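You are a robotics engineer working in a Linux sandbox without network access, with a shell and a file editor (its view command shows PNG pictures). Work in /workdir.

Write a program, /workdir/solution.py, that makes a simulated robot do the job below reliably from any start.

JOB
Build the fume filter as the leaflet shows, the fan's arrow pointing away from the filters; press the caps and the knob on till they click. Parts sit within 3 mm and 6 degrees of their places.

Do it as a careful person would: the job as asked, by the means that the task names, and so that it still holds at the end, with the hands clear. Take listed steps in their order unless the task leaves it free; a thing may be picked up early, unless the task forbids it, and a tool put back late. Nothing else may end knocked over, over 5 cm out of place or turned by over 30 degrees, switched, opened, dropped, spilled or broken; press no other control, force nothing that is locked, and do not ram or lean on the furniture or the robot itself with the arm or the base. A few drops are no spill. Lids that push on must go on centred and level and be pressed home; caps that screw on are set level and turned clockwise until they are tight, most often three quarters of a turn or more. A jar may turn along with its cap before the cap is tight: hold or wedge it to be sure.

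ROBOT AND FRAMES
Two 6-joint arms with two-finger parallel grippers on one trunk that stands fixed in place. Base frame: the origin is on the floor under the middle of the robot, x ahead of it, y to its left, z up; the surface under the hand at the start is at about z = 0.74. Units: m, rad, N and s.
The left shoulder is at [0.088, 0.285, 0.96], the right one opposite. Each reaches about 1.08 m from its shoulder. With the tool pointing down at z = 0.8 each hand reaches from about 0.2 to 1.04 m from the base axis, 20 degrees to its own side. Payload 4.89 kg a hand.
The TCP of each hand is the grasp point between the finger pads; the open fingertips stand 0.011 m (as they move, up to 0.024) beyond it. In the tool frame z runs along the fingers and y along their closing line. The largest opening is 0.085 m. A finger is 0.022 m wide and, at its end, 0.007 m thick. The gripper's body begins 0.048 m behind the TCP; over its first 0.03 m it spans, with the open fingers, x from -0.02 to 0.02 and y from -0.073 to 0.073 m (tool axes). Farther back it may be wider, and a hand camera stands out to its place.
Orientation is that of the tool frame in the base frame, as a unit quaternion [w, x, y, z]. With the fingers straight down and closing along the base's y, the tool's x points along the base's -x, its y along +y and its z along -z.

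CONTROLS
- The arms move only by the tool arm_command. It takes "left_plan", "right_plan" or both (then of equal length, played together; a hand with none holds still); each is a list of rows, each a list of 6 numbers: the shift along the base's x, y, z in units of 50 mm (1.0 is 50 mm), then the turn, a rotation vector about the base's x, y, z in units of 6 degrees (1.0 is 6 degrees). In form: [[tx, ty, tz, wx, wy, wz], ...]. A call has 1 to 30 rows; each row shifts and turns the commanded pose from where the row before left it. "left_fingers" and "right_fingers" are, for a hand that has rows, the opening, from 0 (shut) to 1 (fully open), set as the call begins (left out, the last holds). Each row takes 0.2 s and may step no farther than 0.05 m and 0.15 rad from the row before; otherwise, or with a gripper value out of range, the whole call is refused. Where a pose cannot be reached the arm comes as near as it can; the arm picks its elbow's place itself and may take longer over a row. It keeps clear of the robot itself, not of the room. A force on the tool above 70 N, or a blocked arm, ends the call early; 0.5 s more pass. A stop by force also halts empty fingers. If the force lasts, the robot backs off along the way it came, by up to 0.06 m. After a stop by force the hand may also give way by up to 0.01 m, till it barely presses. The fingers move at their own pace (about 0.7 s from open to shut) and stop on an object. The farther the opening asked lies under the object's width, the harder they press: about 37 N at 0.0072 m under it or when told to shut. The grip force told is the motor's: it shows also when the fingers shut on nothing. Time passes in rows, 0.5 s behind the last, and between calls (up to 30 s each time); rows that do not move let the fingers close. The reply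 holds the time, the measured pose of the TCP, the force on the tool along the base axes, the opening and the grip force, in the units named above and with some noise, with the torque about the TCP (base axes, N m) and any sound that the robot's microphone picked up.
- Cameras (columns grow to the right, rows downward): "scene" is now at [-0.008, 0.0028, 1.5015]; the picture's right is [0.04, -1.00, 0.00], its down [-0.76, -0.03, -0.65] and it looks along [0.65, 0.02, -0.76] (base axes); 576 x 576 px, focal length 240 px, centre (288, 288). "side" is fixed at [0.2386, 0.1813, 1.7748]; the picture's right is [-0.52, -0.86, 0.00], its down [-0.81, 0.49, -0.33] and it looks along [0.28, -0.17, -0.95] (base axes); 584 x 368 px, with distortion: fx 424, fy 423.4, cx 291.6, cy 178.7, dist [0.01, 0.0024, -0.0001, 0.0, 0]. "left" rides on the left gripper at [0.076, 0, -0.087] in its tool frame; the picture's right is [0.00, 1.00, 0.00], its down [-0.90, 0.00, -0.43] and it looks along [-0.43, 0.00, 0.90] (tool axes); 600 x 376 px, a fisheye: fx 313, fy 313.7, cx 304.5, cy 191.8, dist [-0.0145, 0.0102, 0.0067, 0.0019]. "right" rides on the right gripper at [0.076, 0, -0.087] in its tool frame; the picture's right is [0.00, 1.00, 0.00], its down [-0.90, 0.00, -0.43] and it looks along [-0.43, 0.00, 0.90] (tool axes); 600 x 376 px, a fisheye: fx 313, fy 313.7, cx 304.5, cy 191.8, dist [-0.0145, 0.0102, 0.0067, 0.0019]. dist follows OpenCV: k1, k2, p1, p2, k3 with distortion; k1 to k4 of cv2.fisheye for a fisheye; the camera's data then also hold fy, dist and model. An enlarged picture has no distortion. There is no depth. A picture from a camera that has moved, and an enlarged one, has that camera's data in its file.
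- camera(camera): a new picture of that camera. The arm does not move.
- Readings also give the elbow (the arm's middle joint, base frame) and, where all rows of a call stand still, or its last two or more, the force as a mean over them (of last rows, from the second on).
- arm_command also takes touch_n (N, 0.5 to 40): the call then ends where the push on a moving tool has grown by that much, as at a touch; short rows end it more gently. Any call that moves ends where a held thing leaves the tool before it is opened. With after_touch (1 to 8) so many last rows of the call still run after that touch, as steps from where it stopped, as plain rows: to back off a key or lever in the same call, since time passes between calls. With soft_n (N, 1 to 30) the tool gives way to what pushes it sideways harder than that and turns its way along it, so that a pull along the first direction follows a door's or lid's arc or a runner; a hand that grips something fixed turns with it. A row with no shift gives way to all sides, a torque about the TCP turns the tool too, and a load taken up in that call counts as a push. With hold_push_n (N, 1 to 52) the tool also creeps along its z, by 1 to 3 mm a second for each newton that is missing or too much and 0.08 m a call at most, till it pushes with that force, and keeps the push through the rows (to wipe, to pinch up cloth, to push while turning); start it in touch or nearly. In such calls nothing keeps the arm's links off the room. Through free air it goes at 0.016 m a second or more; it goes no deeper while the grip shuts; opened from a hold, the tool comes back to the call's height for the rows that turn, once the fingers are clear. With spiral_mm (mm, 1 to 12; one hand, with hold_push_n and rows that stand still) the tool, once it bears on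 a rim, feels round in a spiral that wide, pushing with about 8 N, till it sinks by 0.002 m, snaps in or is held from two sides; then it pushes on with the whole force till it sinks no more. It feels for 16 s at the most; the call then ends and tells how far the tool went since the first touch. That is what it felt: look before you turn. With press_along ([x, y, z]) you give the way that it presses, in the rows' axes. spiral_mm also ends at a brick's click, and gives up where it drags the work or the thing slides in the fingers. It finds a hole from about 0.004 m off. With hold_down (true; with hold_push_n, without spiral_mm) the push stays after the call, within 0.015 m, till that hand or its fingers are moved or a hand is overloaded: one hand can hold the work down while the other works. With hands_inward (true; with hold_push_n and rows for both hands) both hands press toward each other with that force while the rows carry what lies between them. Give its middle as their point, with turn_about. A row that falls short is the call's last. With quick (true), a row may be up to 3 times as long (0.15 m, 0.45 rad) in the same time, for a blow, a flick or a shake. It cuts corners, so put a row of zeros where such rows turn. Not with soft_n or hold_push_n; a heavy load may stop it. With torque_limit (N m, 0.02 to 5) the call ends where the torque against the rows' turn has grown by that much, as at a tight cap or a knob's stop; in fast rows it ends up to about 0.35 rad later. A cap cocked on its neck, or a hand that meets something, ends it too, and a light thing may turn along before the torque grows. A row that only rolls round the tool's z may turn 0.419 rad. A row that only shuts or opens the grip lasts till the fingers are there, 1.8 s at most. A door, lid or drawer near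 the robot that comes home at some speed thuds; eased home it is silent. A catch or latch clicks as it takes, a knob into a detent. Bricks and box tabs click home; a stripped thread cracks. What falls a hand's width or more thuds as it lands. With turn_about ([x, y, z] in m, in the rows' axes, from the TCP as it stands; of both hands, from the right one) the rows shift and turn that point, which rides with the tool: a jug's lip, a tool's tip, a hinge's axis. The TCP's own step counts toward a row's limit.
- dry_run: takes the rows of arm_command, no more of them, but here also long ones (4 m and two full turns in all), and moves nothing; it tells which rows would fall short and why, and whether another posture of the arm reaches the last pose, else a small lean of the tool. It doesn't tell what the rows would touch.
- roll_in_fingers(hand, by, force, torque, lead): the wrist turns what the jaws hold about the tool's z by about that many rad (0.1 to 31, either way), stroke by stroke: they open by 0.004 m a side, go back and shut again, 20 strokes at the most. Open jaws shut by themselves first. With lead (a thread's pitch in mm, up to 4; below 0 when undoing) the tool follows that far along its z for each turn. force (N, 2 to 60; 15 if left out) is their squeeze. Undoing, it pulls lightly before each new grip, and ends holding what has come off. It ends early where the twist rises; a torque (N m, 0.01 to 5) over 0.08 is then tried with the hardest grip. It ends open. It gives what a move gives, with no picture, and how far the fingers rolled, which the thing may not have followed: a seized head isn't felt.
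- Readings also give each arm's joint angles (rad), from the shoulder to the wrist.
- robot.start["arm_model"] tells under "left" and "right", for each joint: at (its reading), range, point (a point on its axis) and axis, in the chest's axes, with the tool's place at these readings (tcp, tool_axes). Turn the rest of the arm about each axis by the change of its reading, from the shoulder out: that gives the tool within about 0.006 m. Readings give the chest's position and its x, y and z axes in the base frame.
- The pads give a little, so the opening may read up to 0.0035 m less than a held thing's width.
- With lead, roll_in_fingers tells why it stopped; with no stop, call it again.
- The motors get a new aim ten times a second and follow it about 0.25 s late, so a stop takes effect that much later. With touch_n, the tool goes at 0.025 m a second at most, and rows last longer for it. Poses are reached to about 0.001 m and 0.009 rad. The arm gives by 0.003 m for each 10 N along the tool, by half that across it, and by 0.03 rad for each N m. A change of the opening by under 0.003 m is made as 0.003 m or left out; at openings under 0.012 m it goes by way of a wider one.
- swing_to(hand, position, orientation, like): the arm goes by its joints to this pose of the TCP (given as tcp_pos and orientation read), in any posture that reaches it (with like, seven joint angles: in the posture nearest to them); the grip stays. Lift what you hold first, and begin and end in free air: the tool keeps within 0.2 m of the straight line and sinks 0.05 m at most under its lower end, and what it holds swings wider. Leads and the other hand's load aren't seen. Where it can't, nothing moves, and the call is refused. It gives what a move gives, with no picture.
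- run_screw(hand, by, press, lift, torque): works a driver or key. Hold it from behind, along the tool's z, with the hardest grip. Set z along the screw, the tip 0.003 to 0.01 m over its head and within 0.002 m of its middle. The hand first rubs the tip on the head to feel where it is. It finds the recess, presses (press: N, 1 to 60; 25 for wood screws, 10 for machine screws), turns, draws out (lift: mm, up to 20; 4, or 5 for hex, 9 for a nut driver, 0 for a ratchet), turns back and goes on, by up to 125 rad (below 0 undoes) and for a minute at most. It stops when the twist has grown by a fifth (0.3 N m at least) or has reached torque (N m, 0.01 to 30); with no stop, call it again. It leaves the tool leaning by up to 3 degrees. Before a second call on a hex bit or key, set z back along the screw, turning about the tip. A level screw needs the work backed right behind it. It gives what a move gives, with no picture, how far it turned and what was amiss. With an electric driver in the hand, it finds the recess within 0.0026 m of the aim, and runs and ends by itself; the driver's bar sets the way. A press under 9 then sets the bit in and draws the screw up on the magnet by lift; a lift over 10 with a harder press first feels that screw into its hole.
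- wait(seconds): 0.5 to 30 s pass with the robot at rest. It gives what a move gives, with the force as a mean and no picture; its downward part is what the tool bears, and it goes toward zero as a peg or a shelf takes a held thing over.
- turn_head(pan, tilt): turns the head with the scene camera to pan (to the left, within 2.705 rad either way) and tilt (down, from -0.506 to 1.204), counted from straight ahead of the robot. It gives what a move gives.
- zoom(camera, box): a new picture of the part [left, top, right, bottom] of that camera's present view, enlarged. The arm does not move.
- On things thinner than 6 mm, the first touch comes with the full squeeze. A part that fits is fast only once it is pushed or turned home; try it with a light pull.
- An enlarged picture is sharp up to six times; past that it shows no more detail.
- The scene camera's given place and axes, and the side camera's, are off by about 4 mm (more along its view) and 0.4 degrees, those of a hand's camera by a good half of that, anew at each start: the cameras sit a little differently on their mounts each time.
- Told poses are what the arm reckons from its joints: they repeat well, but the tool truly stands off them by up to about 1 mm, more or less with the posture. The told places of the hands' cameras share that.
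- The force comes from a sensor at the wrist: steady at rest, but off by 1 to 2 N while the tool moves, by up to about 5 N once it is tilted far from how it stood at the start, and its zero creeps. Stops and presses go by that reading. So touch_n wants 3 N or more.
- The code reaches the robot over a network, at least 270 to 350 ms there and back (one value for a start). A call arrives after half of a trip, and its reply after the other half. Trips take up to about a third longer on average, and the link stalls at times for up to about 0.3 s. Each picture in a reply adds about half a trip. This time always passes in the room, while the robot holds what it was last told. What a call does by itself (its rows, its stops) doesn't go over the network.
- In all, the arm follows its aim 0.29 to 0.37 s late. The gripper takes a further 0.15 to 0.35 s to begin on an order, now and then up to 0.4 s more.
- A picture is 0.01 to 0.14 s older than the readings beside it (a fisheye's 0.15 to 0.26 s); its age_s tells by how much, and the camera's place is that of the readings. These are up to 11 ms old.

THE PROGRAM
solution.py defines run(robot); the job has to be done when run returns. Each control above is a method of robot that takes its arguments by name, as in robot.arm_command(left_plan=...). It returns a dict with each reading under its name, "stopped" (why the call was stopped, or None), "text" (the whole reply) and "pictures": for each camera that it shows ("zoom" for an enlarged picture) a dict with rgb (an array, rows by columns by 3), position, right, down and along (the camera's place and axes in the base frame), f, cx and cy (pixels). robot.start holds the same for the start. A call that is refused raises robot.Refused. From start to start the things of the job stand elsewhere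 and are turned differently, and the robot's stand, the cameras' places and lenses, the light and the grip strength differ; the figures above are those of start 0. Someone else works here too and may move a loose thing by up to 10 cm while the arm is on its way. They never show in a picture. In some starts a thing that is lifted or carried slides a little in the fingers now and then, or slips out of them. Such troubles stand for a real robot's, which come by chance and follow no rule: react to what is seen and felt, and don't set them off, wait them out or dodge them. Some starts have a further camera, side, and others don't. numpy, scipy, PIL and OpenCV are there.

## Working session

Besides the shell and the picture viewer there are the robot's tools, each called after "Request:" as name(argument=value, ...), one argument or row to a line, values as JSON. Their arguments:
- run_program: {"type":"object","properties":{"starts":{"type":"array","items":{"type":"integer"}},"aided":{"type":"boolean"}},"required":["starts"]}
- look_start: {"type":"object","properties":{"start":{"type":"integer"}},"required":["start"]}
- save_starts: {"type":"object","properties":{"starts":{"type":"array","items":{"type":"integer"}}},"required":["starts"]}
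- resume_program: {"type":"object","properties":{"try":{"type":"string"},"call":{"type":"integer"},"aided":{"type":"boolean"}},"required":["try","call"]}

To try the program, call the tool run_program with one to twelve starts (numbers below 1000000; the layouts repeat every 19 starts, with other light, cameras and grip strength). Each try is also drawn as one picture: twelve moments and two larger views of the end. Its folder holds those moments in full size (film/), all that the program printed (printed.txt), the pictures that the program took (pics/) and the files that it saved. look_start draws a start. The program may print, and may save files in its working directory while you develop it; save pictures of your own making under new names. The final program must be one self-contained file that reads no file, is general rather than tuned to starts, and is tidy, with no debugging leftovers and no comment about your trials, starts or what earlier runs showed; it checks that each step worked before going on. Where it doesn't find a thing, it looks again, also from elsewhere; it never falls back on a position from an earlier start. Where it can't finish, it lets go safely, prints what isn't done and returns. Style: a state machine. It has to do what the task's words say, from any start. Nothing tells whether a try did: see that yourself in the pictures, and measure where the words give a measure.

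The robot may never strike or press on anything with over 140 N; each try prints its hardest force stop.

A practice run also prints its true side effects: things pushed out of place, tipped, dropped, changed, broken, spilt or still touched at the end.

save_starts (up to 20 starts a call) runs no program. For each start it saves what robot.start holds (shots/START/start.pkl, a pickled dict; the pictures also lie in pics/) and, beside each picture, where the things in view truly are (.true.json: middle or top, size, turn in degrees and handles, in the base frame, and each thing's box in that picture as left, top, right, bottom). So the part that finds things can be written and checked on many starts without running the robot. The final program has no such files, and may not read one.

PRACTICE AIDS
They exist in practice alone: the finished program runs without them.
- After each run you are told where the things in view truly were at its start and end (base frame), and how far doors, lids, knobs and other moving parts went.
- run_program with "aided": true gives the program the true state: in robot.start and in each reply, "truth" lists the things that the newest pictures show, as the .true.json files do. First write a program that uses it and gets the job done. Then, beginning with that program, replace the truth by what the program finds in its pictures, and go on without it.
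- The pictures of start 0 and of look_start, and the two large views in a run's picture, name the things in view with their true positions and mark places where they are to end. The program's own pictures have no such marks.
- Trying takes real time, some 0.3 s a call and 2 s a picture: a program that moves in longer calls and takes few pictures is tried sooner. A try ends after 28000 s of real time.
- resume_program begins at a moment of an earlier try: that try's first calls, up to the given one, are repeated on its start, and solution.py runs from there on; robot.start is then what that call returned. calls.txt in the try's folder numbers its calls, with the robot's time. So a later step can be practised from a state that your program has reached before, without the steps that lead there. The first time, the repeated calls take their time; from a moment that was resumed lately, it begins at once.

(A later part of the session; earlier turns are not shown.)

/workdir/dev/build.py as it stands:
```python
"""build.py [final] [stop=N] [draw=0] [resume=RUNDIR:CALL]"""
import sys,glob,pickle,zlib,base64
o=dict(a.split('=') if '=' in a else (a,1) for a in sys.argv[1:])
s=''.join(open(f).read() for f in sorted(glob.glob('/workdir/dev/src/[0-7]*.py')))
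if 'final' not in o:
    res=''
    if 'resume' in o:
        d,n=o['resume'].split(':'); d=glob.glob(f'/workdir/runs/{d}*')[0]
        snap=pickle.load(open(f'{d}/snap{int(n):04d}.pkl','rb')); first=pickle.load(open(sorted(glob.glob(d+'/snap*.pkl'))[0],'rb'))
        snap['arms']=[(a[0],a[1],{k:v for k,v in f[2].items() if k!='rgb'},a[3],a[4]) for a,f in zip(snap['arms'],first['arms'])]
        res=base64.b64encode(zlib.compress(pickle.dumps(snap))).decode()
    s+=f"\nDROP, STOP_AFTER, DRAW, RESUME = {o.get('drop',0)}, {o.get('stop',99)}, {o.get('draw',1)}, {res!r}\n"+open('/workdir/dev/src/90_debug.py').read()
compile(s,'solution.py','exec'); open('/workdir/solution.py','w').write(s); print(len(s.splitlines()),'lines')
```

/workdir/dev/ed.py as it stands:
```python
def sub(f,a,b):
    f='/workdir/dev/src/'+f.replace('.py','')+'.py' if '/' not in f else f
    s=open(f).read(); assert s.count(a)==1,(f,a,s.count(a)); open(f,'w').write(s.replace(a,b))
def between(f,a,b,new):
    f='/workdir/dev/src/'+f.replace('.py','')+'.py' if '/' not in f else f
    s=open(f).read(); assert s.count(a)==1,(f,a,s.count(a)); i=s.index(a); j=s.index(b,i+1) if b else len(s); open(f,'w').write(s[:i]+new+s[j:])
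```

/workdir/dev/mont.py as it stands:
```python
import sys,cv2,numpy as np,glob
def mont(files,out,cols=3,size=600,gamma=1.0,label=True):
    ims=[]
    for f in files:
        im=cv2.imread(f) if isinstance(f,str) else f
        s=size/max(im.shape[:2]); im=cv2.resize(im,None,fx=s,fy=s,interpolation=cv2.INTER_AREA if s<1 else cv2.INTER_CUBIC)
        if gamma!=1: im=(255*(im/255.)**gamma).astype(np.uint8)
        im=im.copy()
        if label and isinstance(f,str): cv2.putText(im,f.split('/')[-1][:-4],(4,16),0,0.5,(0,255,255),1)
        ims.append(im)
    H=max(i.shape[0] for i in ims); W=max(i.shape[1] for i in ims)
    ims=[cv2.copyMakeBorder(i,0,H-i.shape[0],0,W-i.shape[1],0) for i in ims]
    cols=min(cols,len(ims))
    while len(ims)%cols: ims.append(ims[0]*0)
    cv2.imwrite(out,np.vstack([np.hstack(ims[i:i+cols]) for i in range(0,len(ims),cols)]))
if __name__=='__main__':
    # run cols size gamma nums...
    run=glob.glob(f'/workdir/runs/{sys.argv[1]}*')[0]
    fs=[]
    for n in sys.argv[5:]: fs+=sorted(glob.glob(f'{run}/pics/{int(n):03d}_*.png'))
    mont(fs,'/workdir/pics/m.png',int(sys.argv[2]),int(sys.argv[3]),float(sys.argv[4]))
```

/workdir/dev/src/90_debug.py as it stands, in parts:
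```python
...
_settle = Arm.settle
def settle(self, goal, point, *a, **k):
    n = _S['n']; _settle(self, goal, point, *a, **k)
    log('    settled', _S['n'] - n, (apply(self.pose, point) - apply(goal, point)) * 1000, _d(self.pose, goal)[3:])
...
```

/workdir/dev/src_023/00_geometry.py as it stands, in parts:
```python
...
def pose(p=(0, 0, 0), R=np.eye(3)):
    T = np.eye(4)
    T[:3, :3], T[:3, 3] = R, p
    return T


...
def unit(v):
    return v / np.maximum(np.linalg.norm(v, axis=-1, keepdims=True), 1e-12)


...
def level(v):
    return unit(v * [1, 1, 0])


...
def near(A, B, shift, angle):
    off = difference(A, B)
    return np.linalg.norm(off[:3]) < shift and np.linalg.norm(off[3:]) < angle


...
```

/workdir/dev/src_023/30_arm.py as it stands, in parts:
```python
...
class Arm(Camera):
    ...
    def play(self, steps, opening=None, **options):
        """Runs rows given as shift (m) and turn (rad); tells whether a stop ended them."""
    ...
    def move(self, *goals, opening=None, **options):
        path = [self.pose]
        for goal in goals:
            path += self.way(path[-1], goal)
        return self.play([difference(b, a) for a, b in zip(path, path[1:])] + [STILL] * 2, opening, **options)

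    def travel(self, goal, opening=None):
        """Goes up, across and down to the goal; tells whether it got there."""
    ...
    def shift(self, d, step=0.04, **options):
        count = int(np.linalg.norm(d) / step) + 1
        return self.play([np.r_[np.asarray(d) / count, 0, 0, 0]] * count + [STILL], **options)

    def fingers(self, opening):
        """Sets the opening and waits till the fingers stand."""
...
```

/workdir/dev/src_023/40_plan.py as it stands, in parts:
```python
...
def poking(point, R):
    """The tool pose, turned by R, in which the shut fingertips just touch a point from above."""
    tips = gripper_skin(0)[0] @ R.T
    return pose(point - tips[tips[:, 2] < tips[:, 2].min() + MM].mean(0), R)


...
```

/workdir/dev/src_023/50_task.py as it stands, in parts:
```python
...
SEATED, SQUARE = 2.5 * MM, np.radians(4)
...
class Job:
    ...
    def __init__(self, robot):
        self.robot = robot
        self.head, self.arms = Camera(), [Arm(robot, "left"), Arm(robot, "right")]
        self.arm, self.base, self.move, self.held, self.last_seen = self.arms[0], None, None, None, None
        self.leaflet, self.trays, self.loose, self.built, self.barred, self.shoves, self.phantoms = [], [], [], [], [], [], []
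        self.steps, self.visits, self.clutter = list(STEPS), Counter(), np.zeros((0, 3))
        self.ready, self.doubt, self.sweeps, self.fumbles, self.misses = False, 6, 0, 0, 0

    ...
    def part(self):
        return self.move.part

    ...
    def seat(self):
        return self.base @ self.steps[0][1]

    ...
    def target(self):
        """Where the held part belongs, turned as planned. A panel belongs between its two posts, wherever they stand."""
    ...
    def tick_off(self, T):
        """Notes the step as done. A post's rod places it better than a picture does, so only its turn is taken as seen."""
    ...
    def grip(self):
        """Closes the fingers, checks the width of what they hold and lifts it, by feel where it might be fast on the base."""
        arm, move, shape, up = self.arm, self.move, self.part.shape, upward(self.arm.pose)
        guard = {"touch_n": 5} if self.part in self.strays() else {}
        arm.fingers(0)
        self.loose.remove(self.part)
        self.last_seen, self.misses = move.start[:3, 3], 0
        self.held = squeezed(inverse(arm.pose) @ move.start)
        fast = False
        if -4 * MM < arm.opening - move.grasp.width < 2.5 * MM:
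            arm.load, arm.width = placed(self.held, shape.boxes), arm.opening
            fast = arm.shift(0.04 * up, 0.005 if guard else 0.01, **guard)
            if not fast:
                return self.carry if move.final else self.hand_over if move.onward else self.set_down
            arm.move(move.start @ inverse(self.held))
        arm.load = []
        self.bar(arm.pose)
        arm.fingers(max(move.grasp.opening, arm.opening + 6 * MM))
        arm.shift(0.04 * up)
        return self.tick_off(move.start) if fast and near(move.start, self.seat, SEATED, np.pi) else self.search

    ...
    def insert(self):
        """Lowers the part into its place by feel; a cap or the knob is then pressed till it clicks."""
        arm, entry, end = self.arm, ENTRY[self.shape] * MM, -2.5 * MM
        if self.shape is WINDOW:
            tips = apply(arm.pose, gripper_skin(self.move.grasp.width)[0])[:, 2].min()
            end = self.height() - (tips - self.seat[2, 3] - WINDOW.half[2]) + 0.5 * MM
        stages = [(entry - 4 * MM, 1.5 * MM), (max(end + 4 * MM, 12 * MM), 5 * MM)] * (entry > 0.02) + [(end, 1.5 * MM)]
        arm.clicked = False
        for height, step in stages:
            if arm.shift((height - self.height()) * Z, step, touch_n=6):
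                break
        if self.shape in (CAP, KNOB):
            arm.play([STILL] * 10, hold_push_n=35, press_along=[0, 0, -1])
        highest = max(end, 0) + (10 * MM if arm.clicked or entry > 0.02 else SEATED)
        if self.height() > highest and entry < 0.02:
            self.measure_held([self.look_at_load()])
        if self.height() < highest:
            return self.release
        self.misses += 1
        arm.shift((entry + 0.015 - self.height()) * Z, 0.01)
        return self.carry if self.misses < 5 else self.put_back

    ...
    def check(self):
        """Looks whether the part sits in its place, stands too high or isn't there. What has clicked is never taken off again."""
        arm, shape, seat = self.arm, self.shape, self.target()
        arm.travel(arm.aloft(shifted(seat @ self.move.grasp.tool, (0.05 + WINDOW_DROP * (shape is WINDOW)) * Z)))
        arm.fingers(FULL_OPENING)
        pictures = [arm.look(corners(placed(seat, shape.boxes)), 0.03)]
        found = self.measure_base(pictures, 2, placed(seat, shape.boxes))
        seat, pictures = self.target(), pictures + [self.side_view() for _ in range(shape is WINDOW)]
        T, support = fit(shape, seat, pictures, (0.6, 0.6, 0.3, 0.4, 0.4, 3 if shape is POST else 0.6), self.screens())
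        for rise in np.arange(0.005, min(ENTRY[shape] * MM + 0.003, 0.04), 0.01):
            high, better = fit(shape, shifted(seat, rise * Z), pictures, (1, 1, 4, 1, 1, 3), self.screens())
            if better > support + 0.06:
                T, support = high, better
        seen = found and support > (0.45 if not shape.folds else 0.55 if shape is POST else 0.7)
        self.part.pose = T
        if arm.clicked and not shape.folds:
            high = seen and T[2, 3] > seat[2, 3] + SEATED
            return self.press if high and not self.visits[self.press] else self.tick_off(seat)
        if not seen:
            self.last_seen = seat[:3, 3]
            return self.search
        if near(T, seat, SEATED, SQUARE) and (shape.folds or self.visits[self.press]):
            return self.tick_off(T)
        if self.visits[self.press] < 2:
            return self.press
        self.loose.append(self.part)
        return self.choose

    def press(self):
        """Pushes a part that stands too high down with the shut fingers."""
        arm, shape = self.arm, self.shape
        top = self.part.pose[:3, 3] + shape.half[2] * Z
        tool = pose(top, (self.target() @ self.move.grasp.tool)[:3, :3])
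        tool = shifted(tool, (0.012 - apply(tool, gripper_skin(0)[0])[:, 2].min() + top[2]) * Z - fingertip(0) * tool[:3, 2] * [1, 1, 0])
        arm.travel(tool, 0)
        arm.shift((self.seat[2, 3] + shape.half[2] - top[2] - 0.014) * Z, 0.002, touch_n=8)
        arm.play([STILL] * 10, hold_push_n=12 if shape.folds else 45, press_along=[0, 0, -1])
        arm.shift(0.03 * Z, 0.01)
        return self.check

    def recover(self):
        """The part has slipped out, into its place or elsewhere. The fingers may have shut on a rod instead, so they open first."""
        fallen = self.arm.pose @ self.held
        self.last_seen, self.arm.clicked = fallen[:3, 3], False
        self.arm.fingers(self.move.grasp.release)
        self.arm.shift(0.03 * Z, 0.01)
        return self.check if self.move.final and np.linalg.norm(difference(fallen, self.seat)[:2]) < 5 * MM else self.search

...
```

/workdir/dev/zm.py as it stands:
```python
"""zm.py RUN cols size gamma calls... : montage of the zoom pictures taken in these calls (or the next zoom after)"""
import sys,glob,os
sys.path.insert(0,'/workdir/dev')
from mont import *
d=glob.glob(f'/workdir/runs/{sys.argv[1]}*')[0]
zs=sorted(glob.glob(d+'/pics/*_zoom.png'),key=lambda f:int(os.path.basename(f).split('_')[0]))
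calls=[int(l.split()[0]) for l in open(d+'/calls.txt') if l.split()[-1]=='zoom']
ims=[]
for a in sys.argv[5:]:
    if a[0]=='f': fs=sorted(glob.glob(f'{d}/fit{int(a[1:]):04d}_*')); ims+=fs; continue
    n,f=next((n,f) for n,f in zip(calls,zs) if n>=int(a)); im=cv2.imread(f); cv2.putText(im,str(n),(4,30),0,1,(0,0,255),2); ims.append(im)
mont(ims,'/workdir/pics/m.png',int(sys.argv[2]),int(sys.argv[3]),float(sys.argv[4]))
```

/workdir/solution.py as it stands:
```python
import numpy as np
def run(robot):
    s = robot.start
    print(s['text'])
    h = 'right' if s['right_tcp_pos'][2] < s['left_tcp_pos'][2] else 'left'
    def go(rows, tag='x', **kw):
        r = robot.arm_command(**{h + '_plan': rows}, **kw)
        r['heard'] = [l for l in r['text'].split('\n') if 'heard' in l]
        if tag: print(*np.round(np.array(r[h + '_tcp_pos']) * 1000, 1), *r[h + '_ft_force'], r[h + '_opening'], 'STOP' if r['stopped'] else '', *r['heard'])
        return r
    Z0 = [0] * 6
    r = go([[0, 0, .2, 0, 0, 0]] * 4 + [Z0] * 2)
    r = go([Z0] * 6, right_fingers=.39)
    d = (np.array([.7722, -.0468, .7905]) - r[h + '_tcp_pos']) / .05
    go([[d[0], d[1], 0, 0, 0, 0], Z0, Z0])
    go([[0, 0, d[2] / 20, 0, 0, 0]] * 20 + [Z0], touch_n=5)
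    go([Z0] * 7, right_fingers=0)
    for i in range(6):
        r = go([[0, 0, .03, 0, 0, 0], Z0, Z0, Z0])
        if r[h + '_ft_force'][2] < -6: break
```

```bash
cd /workdir
cd dev && cat > /tmp/e.py <<'EOF'
from ed import *
sub('30_arm', '''    def settle(self, goal''', '''    def push_home(self, most):
        """Pushes down, harder step by step, till something clicks. The arm gives away from its shoulder, so the push leans toward it."""
        way = unit(0.1 * level(self.shoulder - self.pose[:3, 3]) - Z)
        for force in range(12, most + 1, 4):
            if self.clicked or self.play([STILL] * 6, hold_push_n=force, press_along=way.tolist()):
                break

    def settle(self, goal''')
sub('50_task', '''            arm.play([STILL] * 10, hold_push_n=35, press_along=[0, 0, -1])
''', '''            arm.push_home(28)
''')
between('50_task', '''        if arm.clicked and not shape.folds:''', '''    def recover(self):''', '''        if arm.clicked and not shape.folds:
            high = seen and T[2, 3] > seat[2, 3] + SEATED
            return self.press if high and not self.presses else self.tick_off(seat)
        if not seen:
            self.last_seen = seat[:3, 3]
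            return self.search
        if shape.folds and near(T, seat, SEATED, SQUARE):
            return self.tick_off(T)
        if self.presses < 2:
            return self.press
        self.loose.append(self.part)
        return self.choose

    def press(self):
        """Pushes a part that stands too high or hasn't clicked down with the shut fingers."""
        arm, shape = self.arm, self.shape
        top = self.part.pose[:3, 3] + shape.half[2] * Z
        arm.travel(poking(top + 0.012 * Z, (self.target() @ self.move.grasp.tool)[:3, :3]), 0)
        arm.shift((self.seat[2, 3] + shape.half[2] - top[2] - 0.014) * Z, 0.002, touch_n=8)
        arm.push_home(12 if shape.folds else 40)
        arm.shift(0.03 * Z, 0.01)
        self.presses += 1
        return self.check

''')
sub('50_task', "self.last_seen, self.misses = move.start[:3, 3], 0", "self.last_seen, self.misses, self.presses = move.start[:3, 3], 0, 0")
sub('50_task', "self.fumbles, self.misses = False, 6, 0, 0, 0", "self.fumbles, self.misses, self.presses = False, 6, 0, 0, 0, 0")
EOF
cat ed.py; ./py /tmp/e.py; sed -n '/def check/,/def recover/p' src/50_task.py
```

```text
def sub(f,a,b):
    f='/workdir/dev/src/'+f.replace('.py','')+'.py' if '/' not in f else f
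    s=open(f).read(); assert s.count(a)==1,(f,a,s.count(a)); open(f,'w').write(s.replace(a,b))
def between(f,a,b,new):
    f='/workdir/dev/src/'+f.replace('.py','')+'.py' if '/' not in f else f
    s=open(f).read(); assert s.count(a)==1,(f,a,s.count(a)); i=s.index(a); j=s.index(b,i+1) if b else len(s); open(f,'w').write(s[:i]+new+s[j:])
    def check(self):
        """Looks whether the part sits in its place, stands too high or isn't there. What has clicked is never taken off again."""
        arm, shape, seat = self.arm, self.shape, self.target()
        arm.travel(arm.aloft(shifted(seat @ self.move.grasp.tool, (0.05 + WINDOW_DROP * (shape is WINDOW)) * Z)))
        arm.fingers(FULL_OPENING)
        pictures = [arm.look(corners(placed(seat, shape.boxes)), 0.03)]
        found = self.measure_base(pictures, 2, placed(seat, shape.boxes))
        seat, pictures = self.target(), pictures + [self.side_view() for _ in range(shape is WINDOW)]
        T, support = fit(shape, seat, pictures, (0.6, 0.6, 0.3, 0.4, 0.4, 3 if shape is POST else 0.6), self.screens())
        for rise in np.arange(0.005, min(ENTRY[shape] * MM + 0.003, 0.04), 0.01):
            high, better = fit(shape, shifted(seat, rise * Z), pictures, (1, 1, 4, 1, 1, 3), self.screens())
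            if better > support + 0.06:
                T, support = high, better
        seen = found and support > (0.45 if not shape.folds else 0.55 if shape is POST else 0.7)
        self.part.pose = T
        if arm.clicked and not shape.folds:
            high = seen and T[2, 3] > seat[2, 3] + SEATED
            return self.press if high and not self.presses else self.tick_off(seat)
        if not seen:
            self.last_seen = seat[:3, 3]
            return self.search
        if shape.folds and near(T, seat, SEATED, SQUARE):
            return self.tick_off(T)
        if self.presses < 2:
            return self.press
        self.loose.append(self.part)
        return self.choose

    def press(self):
        """Pushes a part that stands too high or hasn't clicked down with the shut fingers."""
        arm, shape = self.arm, self.shape
        top = self.part.pose[:3, 3] + shape.half[2] * Z
        arm.travel(poking(top + 0.012 * Z, (self.target() @ self.move.grasp.tool)[:3, :3]), 0)
        arm.shift((self.seat[2, 3] + shape.half[2] - top[2] - 0.014) * Z, 0.002, touch_n=8)
        arm.push_home(12 if shape.folds else 40)
        arm.shift(0.03 * Z, 0.01)
        self.presses += 1
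        return self.check

    def recover(self):
```

```bash
cd /workdir/dev && cat > /tmp/e.py <<'EOF'
from ed import *
sub('50_task', '''        if arm.clicked and not shape.folds:
            high = seen and T[2, 3] > seat[2, 3] + SEATED
            return self.press if high and not self.presses else self.tick_off(seat)
''', '''        if arm.clicked and not shape.folds and not (seen and T[2, 3] > seat[2, 3] + SEATED):
            return self.tick_off(seat)
''')
sub('50_task', '''"""Looks whether the part sits in its place, stands too high or isn't there. What has clicked is never taken off again."""''',
 '''"""Looks whether the part sits in its place, stands too high or isn't there. A cap or the knob must have clicked as well."""''')
EOF
./py /tmp/e.py; cd ..; python3 dev/build.py resume=020_start188:605
```

```text
2191 lines
```

Request:
resume_program(
  try="020_start188",
  call=605,
)

```text
start 188: the program ran to its end; ended at 1583 s after 28 calls; force stops 0; side effects: none; picture: runs/030_start188/film.png
truly, at the start (base frame, m): filter base middle [0.729, 0.047, 0.794], turned -21.0 degrees; slotted post middle [0.745, -0.161, 0.79], turned -100.0 degrees; slotted post middle [0.744, -0.221, 0.79], turned -93.0 degrees; slotted post middle [0.742, -0.281, 0.79], turned -86.0 degrees; slotted post middle [0.741, -0.341, 0.79], turned -79.0 degrees; side window middle [0.801, -0.252, 0.789], turned -1.0 degrees; end grille middle [0.66, 0.225, 0.789], turned -90.0 degrees; side window middle [0.851, -0.254, 0.789], turned -1.0 degrees; end grille middle [0.795, 0.42, 0.789], turned -90.0 degrees; dust screen middle [0.66, 0.285, 0.789], turned -90.0 degrees; pleated filter middle [0.922, 0.447, 0.751], turned -54.0 degrees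; carbon cassette middle [0.66, 0.425, 0.789], turned -90.0 degrees; carbon cassette middle [0.795, 0.255, 0.789], turned -90.0 degrees; filter fan middle [0.66, 0.355, 0.789], turned 90.0 degrees; filter lid middle [0.619, -0.321, 0.763], turned -108.0 degrees; rod cap middle [0.57, 0.43, 0.756], turned -90.0 degrees
truly, at the end (base frame, m): filter base middle [0.729, 0.046, 0.794], turned -21.0 degrees; slotted post middle [0.848, 0.077, 0.793], turned -113.0 degrees; slotted post middle [0.662, 0.15, 0.793], turned -22.0 degrees; slotted post middle [0.812, -0.016, 0.793], turned -112.0 degrees; slotted post middle [0.626, 0.056, 0.793], turned -22.0 degrees; side window middle [0.755, 0.114, 0.792], turned -111.0 degrees; end grille middle [0.83, 0.03, 0.792], turned -21.0 degrees; side window middle [0.719, 0.02, 0.792], turned -111.0 degrees; end grille middle [0.644, 0.102, 0.792], turned -21.0 degrees; dust screen middle [0.671, 0.093, 0.792], turned -21.0 degrees; pleated filter middle [0.7, 0.081, 0.792], turned -21.0 degrees; carbon cassette middle [0.763, 0.056, 0.792], turned -21.0 degrees; carbon cassette middle [0.733, 0.068, 0.792], turned -22.0 degrees; filter fan middle [0.797, 0.044, 0.792], turned -21.0 degrees; filter lid middle [0.738, 0.067, 0.848], turned 159.0 degrees; rod cap middle [0.848, 0.077, 0.847], turned -127.0 degrees
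The fume filter is built.
end t=1582 calls=633 pics=6 cpu=3
```

```bash
cd /workdir && d=$(ls -d runs/* | tail -1); echo $d; grep -v "fit#" $d/log.txt | cut -c1-200 | tail -32
```

```text
runs/030_start188
    merit=0.10
approach [18 knob] #608 1527s cpu 2 right cost 0.7 final True tilt 10 of knob way [0.218, -0.249] at [ 557.  202.  758.    0.    0.   45.]
    #609 1531s r 7r fingers=0.38 [ 554.7  200.3  870.3] F [ 0.1  0.3  0.1] o 32.8  
    settled 0 [-0.01  0.27  0.3 ] [-0.03  0.16  0.12]
    #610 1537s r 25r touch_n=5 [ 554.8  199.8  777.3] F [-0.2  0.1  1.2] o 32.8  
grip [18 knob] #610 1537s cpu 2 
    #611 1539s r 5r fingers=0.0 [ 554.8  199.8  777.3] F [-0.1  0.5  1.6] o 22.0  
    #612 1540s r 1r  [ 554.8  199.8  777.4] F [-0.2  0.7  1.2] o 22.0  
    #613 1542s r 5r  [ 554.8  200.   816.8] F [-0.2  0.2  0. ] o 22.0  
carry [18 knob] #613 1542s cpu 2 
    #614 1546s r 15r  [773.  -50.  903.6] F [-1.  -0.1  0.3] o 22.0  
align [18 knob] #616 1546s cpu 3 
    #617 1550s r 6r  [771.8 -46.7 827.2] F [-0.2  0.1  0. ] o 22.0  
    #620 1553s r 5r  [771.9 -47.4 810.2] F [ 0.  -0.4  0.3] o 22.0  
    #621 1555s r 7r  [771.1 -47.2 809.4] F [-0.5  0.2  0.9] o 22.0  
    #622 1557s r 7r  [771.8 -47.2 809.3] F [ 0.3 -0.6  0.9] o 22.0  
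    settled 2 [ 0.2   0.04 -0.4 ] [ 0.18 -0.28 -0.14]
insert [18 knob] #622 1557s cpu 3 height 21.1
    #623 1561s r 17r touch_n=6 [771.8 -47.1 796. ] F [-0.8 -0.4  0.9] o 22.0 stopped in row 13 (right hand): TOUCH;  the row's line, as far along as the tool got 
    #624 1563s r 6r _push_n=12 s_along=[-0.09 -0.05 -1.  ] [771.6 -47.  790.1] F [-1.3  1.  13.6] o 22.0  
    #625 1565s r 6r _push_n=16 s_along=[-0.09 -0.05 -1.  ] [771.6 -47.3 788.7] F [-1.6  0.5 16.1] o 22.0  heard: snap
release [18 knob] #625 1565s cpu 3 height 0.5
    #626 1568s r 5r fingers=0.3 [771.6 -47.3 788.8] F [-0.3 -0.1  1. ] o 24.9  
    #627 1569s r 1r  [771.6 -47.3 788.8] F [ 0.  -0.1  0.7] o 24.9  
    #628 1571s r 5r  [770.4 -47.8 811.5] F [ 0.   0.  -0.3] o 24.9  
check [18 knob] #628 1571s cpu 3 
    #629 1573s r 8r  [771.4 -47.9 900.8] F [-0.1 -0.2  0. ] o 24.9  
    #630 1576s r 5r fingers=1.0 [771.4 -47.9 900.8] F [-0.2  0.   0. ] o 85.3  
    #631 1577s r 1r  [771.4 -47.9 900.8] F [ 0.  0.  0.] o 85.3  
choose [19 ] #632 1577s cpu 3 
finish [19 ] #632 1577s cpu 3 
    #633 1582s r 20r  [ 349.7 -352.7 1169.5] F [ 0.5  0.7 -0.2] o 85.3  
```

```bash
cd /workdir && python3 dev/sum.py 023_start209 | cut -c1-1500; grep -E "^(search|approach|doubt|recover|set_down|put_back|shove|find_base|   stock|    INJ)" runs/023_start209/log.txt | awk '/INJECT/{n++} n>=1' | cut -c1-260 | sed -n 1,60p
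```

```text
023_start209 4 built #591 2444s cpu1220
   4 screen #500: a.94 l11> a.88 l11> a.86 l11> a.89 l21> a.92 l15> a.96 l11> a.87 l15> a.91 l23> a.88 l23> a.91 r15> a.93 l15> a.92 r23>
   5 filter #183: a.97 l10H HAND_OVER#190 h-0.2 c.96
   6 cassette #221: a.93 l0 slid(0.44>0.91 x-0 z13 r0) h-0.2 c.95
   7 cassette #303: a.89 r0DRAG(fan) SHOVE#308 SEARCH#310 a.87 r0DRAG SHOVE#321 SEARCH#323 a.88 r0DRAG(fan) SHOVE#334 SEARCH#336 a.89 r0DRAG SHOVE#347 SEARCH#349 a.94 r0PUSH(fan) SHOVE#359 SEARCH#362 a.91 a.89 r0DRAG SHOVE#378 SEARCH#380 a.94 r0DRAG(fan) SHOVE#391 SEARCH#393 a.92 r0DRAG(fan) SHOVE#404 SEARCH#406 a.94 r0DRAG(fan) SHOVE#417 SEARCH#419 a.78 r36PUSH SHOVE#429 SEARCH#432 a.92 r20DRAG(fan) SHOVE#443 SEARCH#445 a.88 a.95 r0DRAG(fan) SHOVE#460 SEARCH#462 a.87 a.94 r20DRAG(fan) SHOVE#477 SEARCH#479 a.89 l20DRAG SHOVE#491 SEARCH#493
   8 fan #278: a.95 l0 RECOVER#292height 30.5 at [606. -42. 822. -0. -0. -87.] SEARCH#295
    INJECT insert 5
approach [7 carbon cassette] #255 644s cpu 96 left cost 0.8 final True tilt 0 of carbon cassette way [0.112, -0.434] at [512. 429. 789.  -0.   0.  89.]
approach [8 fan] #280 700s cpu 98 left cost 1.4 final True tilt 0 of fan way [0.115, -0.4] at [511. 359. 789.   0.  -0.  89.]
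    INJECT align 3
recover [8 fan] #292 721s cpu 98 height 30.5 at [606. -42. 822.  -0.  -0. -87.]
search [8 fan] #295 734s cpu 98 
   stock [606. -42. 822.] new: fan 0.80 [615, -26, 798, -19, -11, -86] | carbon cassette 0.82 [623, 2, 792, -5, -6, -87] gone: [] moved: []
approach [7 carbon cassette] #305 787s cpu 133 right cost 5.3 final Drag tilt 0 of fan way [0.013, -0.048] at [615. -26. 797. -19. -11. -87.]
shove [7 carbon cassette] #308 801s cpu 133 
search [7 carbon cassette] #310 808s cpu 133 
   stock [628. -74. 797.] new: fan 0.83 [619, -39, 795, -4, 4, -87] gone: [] moved: [('carbon cassette', [0, -5, -3, 7, 0, 0])]
approach [7 carbon cassette] #318 836s cpu 151 right cost 1.0 final Drag tilt 0 of carbon cassette way [0.048, 0.013] at [624.  -3. 789.  -0.  -0. -87.]
shove [7 carbon cassette] #321 849s cpu 151 
search [7 carbon cassette] #323 853s cpu 151 
   stock [ 673.   10.  789.] new: carbon cassette 0.88 [623, -3, 789, 0, 0, -87] gone: [] moved: []
approach [7 carbon cassette] #331 882s cpu 170 right cost 1.8 final Drag tilt 0 of fan way [0.013, -0.048] at [619. -39. 795.  -4.   4. -87.]
shove [7 carbon cassette] #334 896s cpu 170 
search [7 carbon cassette] #336 902s cpu 170 
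   stock [632. -87. 795.] new: fan 0.87 [623, -39, 795, -4, 4, -87] gone: [] moved: [('carbon cassette', [0, 1, 0, 0, 0, 0])]
approach [7 carbon cassette] #344 934s cpu 194 right cost 2.5 final Drag tilt 0 of carbon cassette way [-0.048, 0.013] at [624.  -2. 789.  -0.  -0. -87.]
shove [7 carbon cassette] #347 950s cpu 194 
search [7 carbon cassette] #349 954s cpu 194 
   stock [ 576.   11.  789.] new: carbon cassette 0.91 [625, -2, 789, 0, 0, -87] gone: [] moved: []
approach [7 carbon cassette] #357 990s cpu 218 right cost 3.8 final Push tilt 0 of fan way [-0.013, -0.048] at [624. -39. 795.  -4.   4. -87.]
shove [7 carbon cassette] #359 1003s cpu 218 
search [7 carbon cassette] #362 1008s cpu 218 
   stock [611. -87. 795.] new: fan 0.84 [624, -39, 795, -4, 3, -87] gone: [] moved: [('carbon cassette', [-1, 0, 0, 0, 0, 0])]
approach [7 carbon cassette] #374 1089s cpu 275 right cost 4.7 final Drag tilt 0 of carbon cassette way [0.048, -0.013] at [625.  -3. 789.   0.  -0. -87.]
shove [7 carbon cassette] #378 1111s cpu 275 
search [7 carbon cassette] #380 1117s cpu 275 
   stock [674. -16. 789.] new: carbon cassette 0.88 [624, -11, 792, 9, 10, -86] gone: [] moved: []
approach [7 carbon cassette] #388 1154s cpu 300 right cost 5.4 final Drag tilt 0 of fan way [-0.018, -0.018] at [624. -39. 795.  -4.   4. -87.]
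shove [7 carbon cassette] #391 1168s cpu 300 
search [7 carbon cassette] #393 1175s cpu 300 
   stock [606. -57. 795.] new: fan 0.84 [614, -47, 797, 3, 12, -86] gone: [] moved: [('carbon cassette', [0, -5, -1, 9, 1, 0])]
approach [7 carbon cassette] #401 1203s cpu 319 right cost 7.4 final Drag tilt 0 of fan way [0.022, -0.013] at [615. -47. 797.   3.  12. -86.]
shove [7 carbon cassette] #404 1218s cpu 319 
search [7 carbon cassette] #406 1224s cpu 319 
   stock [636. -59. 797.] new: fan 0.81 [627, -45, 794, 7, 8, -86] gone: [] moved: []
approach [7 carbon cassette] #414 1253s cpu 338 right cost 7.2 final Drag tilt 0 of fan way [0.022, -0.013] at [628. -45. 794.   7.   9. -86.]
shove [7 carbon cassette] #417 1268s cpu 338 
search [7 carbon cassette] #419 1272s cpu 338 
   stock [649. -58. 794.] new: fan 0.85 [627, -45, 793, 7, 7, -87] gone: [] moved: []
approach [7 carbon cassette] #427 1301s cpu 355 right cost 7.5 final Push tilt 36 of carbon cassette way [0.025, 0.0] at [627. -16. 791.  16.  17. -86.]
shove [7 carbon cassette] #429 1315s cpu 355 
search [7 carbon cassette] #432 1320s cpu 355 
   stock [652. -16. 791.] new: carbon cassette 0.81 [629, -15, 791, 18, -16, 93] gone: [] moved: [('fan', [4, 0, 0, 1, 0, 1])]
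approach [7 carbon cassette] #440 1356s cpu 381 right cost 6.2 final Drag tilt 20 of fan way [0.013, -0.048] at [631. -45. 793.   7.   7. -86.]
shove [7 carbon cassette] #443 1370s cpu 381 
search [7 carbon cassette] #445 1377s cpu 381 
   stock [644. -93. 793.] new: fan 0.85 [631, -45, 793, 8, 8, -86] gone: [] moved: []
approach [7 carbon cassette] #457 1437s cpu 414 right cost 9.4 final Drag tilt 0 of fan way [0.043, 0.025] at [631. -45. 793.   8.   8. -86.]
shove [7 carbon cassette] #460 1452s cpu 414 
search [7 carbon cassette] #462 1456s cpu 414 
   stock [674. -20. 793.] new: fan 0.86 [630, -45, 793, 6, 7, -86] gone: [] moved: [('carbon cassette', [-1, 3, 0, -2, 0, 0])]
approach [7 carbon cassette] #474 1518s cpu 447 right cost 11.3 final Drag tilt 20 of fan way [-0.025, 0.0] at [630. -44. 793.   6.   6. -86.]
shove [7 carbon cassette] #477 1533s cpu 447 
search [7 carbon cassette] #479 1539s cpu 447 
   stock [605. -44. 793.] new: fan 0.88 [630, -39, 789, 0, 0, -86] | carbon cassette 0.90 [628, -2, 789, 0, 0, -86] gone: ['carbon cassette'] moved: []
approach [7 carbon cassette] #488 1581s cpu 476 left cost 4.7 final Drag tilt 20 of carbon cassette way [-0.035, -0.035] at [629.  -4. 789.   0.  -0. -86.]
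```

```bash
cd /workdir && grep -E "^(search|approach|doubt|recover|put_back|shove|find_base|   stock|    INJ)" runs/023_start209/log.txt | tail -18 | cut -c1-330; cat dev/t9.py; cat dev/lab.py | head -80
```

```text
search [7 carbon cassette] #479 1539s cpu 447 
   stock [605. -44. 793.] new: fan 0.88 [630, -39, 789, 0, 0, -86] | carbon cassette 0.90 [628, -2, 789, 0, 0, -86] gone: ['carbon cassette'] moved: []
approach [7 carbon cassette] #488 1581s cpu 476 left cost 4.7 final Drag tilt 20 of carbon cassette way [-0.035, -0.035] at [629.  -4. 789.   0.  -0. -86.]
shove [7 carbon cassette] #491 1600s cpu 476 
search [7 carbon cassette] #493 1606s cpu 476 
   stock [593. -40. 789.] new: carbon cassette 0.73 [626, 18, 785, -32, -35, -82] | carbon cassette 0.72 [624, 48, 789, 112, -105, 34] | dust screen 0.77 [620, 103, 792, -8, -9, -86] gone: [] moved: [('fan', [0, 0, 0, 0, 0, 0])]
approach [4 dust screen] #503 1663s cpu 532 left cost 0.1 final False tilt 11 of dust screen way [-0.185, -0.076] at [620. 101. 792.  -9.   8.  93.]
approach [4 dust screen] #510 1717s cpu 585 left cost 2.1 final False tilt 11 of dust screen way [-0.184, -0.077] at [620. 101. 791.  -8.  -9. -86.]
approach [4 dust screen] #516 1773s cpu 633 left cost 2.2 final False tilt 11 of dust screen way [-0.184, -0.077] at [620. 101. 791.  -8.  -9. -86.]
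approach [4 dust screen] #523 1836s cpu 683 left cost 4.5 final False tilt 21 of dust screen way [-0.185, -0.076] at [620. 101. 792. -10.   7.  94.]
approach [4 dust screen] #530 1896s cpu 742 left cost 5.1 final False tilt 15 of dust screen way [-0.185, -0.076] at [621. 101. 791.  -9.   8.  94.]
approach [4 dust screen] #536 1954s cpu 802 left cost 6.0 final False tilt 11 of dust screen way [-0.185, -0.076] at [621. 101. 791.  -9.   8.  93.]
approach [4 dust screen] #543 2018s cpu 857 left cost 7.9 final False tilt 15 of dust screen way [-0.184, -0.076] at [620. 101. 791.  -9.   8.  93.]
approach [4 dust screen] #551 2086s cpu 913 left cost 8.6 final False tilt 23 of dust screen way [-0.185, -0.076] at [621. 101. 791.  -9.   8.  94.]
approach [4 dust screen] #558 2150s cpu 978 left cost 10.1 final False tilt 23 of dust screen way [-0.185, -0.077] at [620. 101. 791.  -8.  -9. -86.]
approach [4 dust screen] #567 2224s cpu 1045 right cost 11.9 final False tilt 15 of dust screen way [-0.183, -0.078] at [619. 103. 791.  -8.  -9. -86.]
approach [4 dust screen] #576 2299s cpu 1105 left cost 11.9 final False tilt 15 of dust screen way [-0.184, -0.077] at [620. 102. 791.  -9.   8.  94.]
approach [4 dust screen] #585 2377s cpu 1168 right cost 14.1 final False tilt 23 of dust screen way [-0.183, -0.078] at [619. 103. 791.  -9.   9.  94.]
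from lab import *
job=job_at(sys.argv[1],int(sys.argv[2]))
print('base',show(job.base))
for s,T in job.built: print(' built',s.name,show(T))
for p in job.loose: print(' loose',p.shape.name,show(p.pose),round(p.merit,2))
print('strays',[p.shape.name for p in job.strays()])
for p in job.loose:
    if p.shape is job.shape:
        pl=job.planner(p); print('first',pl.first.min(1),'last',pl.last.min(1),'direct',pl.direct.cost)
"""dev helpers: load sources, data, draw overlays"""
import glob,pickle,json,sys,os
for f in sorted(glob.glob('/workdir/dev/src/[0-7]*.py')): exec(compile(open(f).read(),f,'exec'),globals())
sys.path.insert(0,'/workdir/dev')
from mont import mont
np.set_printoptions(precision=2,suppress=True,linewidth=160)
class Cam:
    def __init__(s): s.correction=np.eye(4); s.gain=np.ones(3)
def load8(path):
    d=pickle.load(open(path,'rb')); cams={n:Cam() for n in('left','right',None)}
    for p in d['pics']:
        p['pic']=Picture(p['data'],cams[p['hand']],placed(p['tool'],gripper_boxes(p['opening'])) if p['hand'] else [])
    d['cams']=cams
    return d
def draw(pic,items,gamma=0.7,up=1):
    im=(255*(pic.rgb[...,::-1]/255)**gamma).astype(np.uint8).copy()
    if up!=1: im=cv2.resize(im,None,fx=up,fy=up,interpolation=cv2.INTER_CUBIC)
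    for it in items:
        shape,T=it[:2]; others=it[2] if len(it)>2 else ()
        pts,al,out,sh,_=outline(shape,T,pic,others)
        if not len(pts): continue
        a=(pic.project(pts-al*0.6)+.5)*up-.5; b=(pic.project(pts+al*0.6)+.5)*up-.5
        for p,q in zip(a,b): cv2.line(im,tuple((p*16).astype(int).tolist()),tuple((q*16).astype(int).tolist()),(255,0,255),1,cv2.LINE_AA,4)
    return im
def show(T): return np.r_[T[:3,3]*1000,np.degrees(turn_of(T[:3,:3]))]
def dimfit(builder,D,free,groups,widths,spread,cam_sig=(1e-9,1e-9),others=(),verbose=True):
    """groups: list of dict(T,pics,cam); joint fit of dims, poses, camera corrections"""
    n=len(free)
    for g in groups: g.setdefault('T0',g['T'].copy())
    for width in np.array(widths)*MM:
        S=builder(D); dE=[]
        for k in free:
            for eps in(1e-3,-1e-3):
                E2=builder({**D,k:D[k]+eps}).edges
                if E2.shape==S.edges.shape: dE.append((E2-S.edges)/eps); break
            else: dE.append(S.edges*0)
        dE=np.array(dE).reshape(n,*S.edges.shape)
        N=n+12*len(groups); H=np.zeros((N,N)); b=np.zeros(N); H[:n,:n]+=np.eye(n)/2.0**2; res=[]
        for gi,g in enumerate(groups):
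            sl=np.r_[np.arange(n),n+12*gi+np.arange(12)]
            st=np.diag(1/np.square(list(g.get('spread',spread))+[cam_sig[0]]*3+[cam_sig[1]]*3))
            T=g['T']; c=g['cam'].correction
            gone=np.r_[T[:3,3]-g['T0'][:3,3],turn_of(T[:3,:3]@g['T0'][:3,:3].T),c[:3,3],turn_of(c[:3,:3])]*np.r_[np.ones(6),np.ones(6)*(cam_sig[0]>1e-8)]
            H[np.ix_(sl[n:],sl[n:])]+=st; b[sl[n:]]-=st@gone
            for pic in g['pics']:
                J,offs,ws,sc=probe(S,T,pic,g.get('others',others),np.diag([width]*3+[0]*3))
                if not len(J): continue
                _,_,out,_,keep=outline(S,T,pic,g.get('others',others))
                Jd=np.stack([((dE[i][keep,:3]@T[:3,:3].T+dE[i][keep,12:13]*out)*J[:,:3]).sum(1) for i in range(n)],1) if n else np.zeros((len(J),0))
                J=np.c_[Jd,J]
                ag=ws/(1+(offs/np.hypot(1.2,width*sc)[:,None])**2)**2; bi=ag.argmax(1); r_=np.arange(len(J))
                off,w=offs[r_,bi],ag[r_,bi]/np.hypot(.8,.3*MM*sc)**2
                H[np.ix_(sl,sl)]+=J.T@(J*w[:,None]); b[sl]+=J.T@(w*off); res.append(np.c_[off,w])
        x=np.linalg.solve(H,b)
        for i,k in enumerate(free): D[k]+=x[i]
        for gi,g in enumerate(groups):
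            s=x[n+12*gi:n+12*gi+12]; g['T']=nudged(g['T'],s[:6]); g['cam'].correction=g['cam'].correction@pose(s[6:9],turn(s[9:]))
    sd=np.sqrt(np.diag(np.linalg.inv(H)))[:n]; res=np.vstack(res)
    if verbose: print(' '.join(f'{k}={D[k]:.2f}({s:.2f})' for k,s in zip(free,sd)),'| median px',np.median(np.abs(res[:,0])).round(2))
def run_pics(run,nums=None):
    """Pictures of a run's zooms (hand cameras), with the corrections of its first snapshot"""
    d=glob.glob(f'/workdir/runs/{run}*')[0]; snap=pickle.load(open(sorted(glob.glob(d+'/snap*.pkl'))[0],'rb'))
    zs=sorted(glob.glob(d+'/pics/*_zoom.json'),key=lambda f:int(os.path.basename(f).split('_')[0]))
    calls=[int(l.split()[0]) for l in open(d+'/calls.txt') if l.split()[-1]=='zoom']
    hand,o,state={}, {}, ('l',85)
    import re
    lines={int(m.group(1)):(m.group(2),float(m.group(3))) for m in (re.match(r'\s+#(\d+) \d+s ([lr]) .* o ([\d.]+)',l) for l in open(d+'/log.txt')) if m}
    out={}
    for n,f in zip(calls,zs):
        if nums is not None and n not in nums: continue
        data=json.load(open(f)); data['rgb']=cv2.imread(f[:-4]+'png')[...,::-1]
        if len(data['rgb'])!=600: continue
        h,op=lines[max(k for k in lines if k<n)]; a=snap['arms'][h=='r']; cam=Cam(); cam.correction=a[0]; cam.gain=snap.get('gains',[np.ones(3)]*2)[h=='r']
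        out[n]=Picture(data,cam,placed(camera_pose(data)@inverse(a[3]),gripper_boxes(op/1000))); out[n].data=data
    return out,snap
SH=dict(BASE=BASE, POST=POST, LID=LID, SCREEN=SCREEN, PLEATED=PLEATED, CARBON=CARBON, FAN=FAN, GRILLE=GRILLE, WINDOW=WINDOW, CAP=CAP, KNOB=KNOB)
class FakeRobot:
    class Refused(Exception): pass
    def __init__(s): s.start=pickle.load(open('/workdir/shots/0/start.pkl','rb'))
def job_at(run,n):
```

```bash
cd /workdir && awk '/^approach.*#503/{f=1} f' runs/023_start209/log.txt | cut -c1-230 | head -24; python3 dev/zm.py 023_start209 3 500 0.8 305 318 488 495 497 503
```

```text
approach [4 dust screen] #503 1663s cpu 532 left cost 0.1 final False tilt 11 of dust screen way [-0.185, -0.076] at [620. 101. 792.  -9.   8.  93.]
    #504 1674s l 7r fingers=0.25 [ 619.4  116.   869.1] F [ 0.   0.2  0. ] o 20.8  
    settled 0 [ 0.12  0.36 -0.27] [-0.03 -0.13  0.4 ]
    #505 1676s l 11r touch_n=5 [ 620.2  112.3  848.6] F [-0.2  0.9  1.1] o 20.8 stopped in row 8 (left hand): TOUCH;  the row's line, as far along as the tool got 
    #506 1678s l 2r  [ 620.3  112.1  850.3] F [-0.2  0.  -0.1] o 20.8  
    #507 1679s l 3r  [ 619.2  119.8  889.9] F [-0.2  0.4 -0.2] o 21.1  
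choose [4 dust screen] #507 1679s cpu 532 
inspect [4 dust screen] #507 1679s cpu 571 
    #508 1716s l 30r fingers=1.0 [ 636.7  123.3  904.2] F [-0.6  0.  -0.2] o 85.1  
    #509 1717s l 1r fingers=1.0 [ 636.8  123.3  904.2] F [-0.7  0.  -0.1] o 85.1  
    fit#510 dust screen s=4 q=0.88 [-0.5   0.38 -0.12 -0.12 -0.13 -0.05]
    merit=0.88
approach [4 dust screen] #510 1717s cpu 585 left cost 2.1 final False tilt 11 of dust screen way [-0.184, -0.077] at [620. 101. 791.  -8.  -9. -86.]
    #511 1736s l 7r fingers=0.25 [ 601.   115.2  869.8] F [-0.6  0.3  0.1] o 20.5  
    settled 0 [ 0.27  0.14  0.45] [ 0.21 -0.15 -0.  ]
    #512 1738s l 11r touch_n=5 [ 601.2  111.   848.7] F [-0.7  0.3  1. ] o 20.5 stopped in row 8 (left hand): TOUCH;  the row's line, as far along as the tool got 
    #513 1739s l 2r  [ 601.4  111.1  850.4] F [-0.3  0.2 -0.1] o 20.5  
    #514 1741s l 3r  [ 600.5  119.4  889.5] F [-0.3 -0.2 -0.4] o 20.5  
choose [4 dust screen] #514 1741s cpu 585 
inspect [4 dust screen] #514 1741s cpu 618 
    #515 1773s l 7r fingers=1.0 [ 636.   124.3  905.3] F [-0.3  0.2 -0.1] o 85.1  
    fit#516 dust screen s=4 q=0.86 [ 0.1   0.04 -0.09 -0.06 -0.03  0.08]
    merit=0.86
approach [4 dust screen] #516 1773s cpu 633 left cost 2.2 final False tilt 11 of dust screen way [-0.184, -0.077] at [620. 101. 791.  -8.  -9. -86.]
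```

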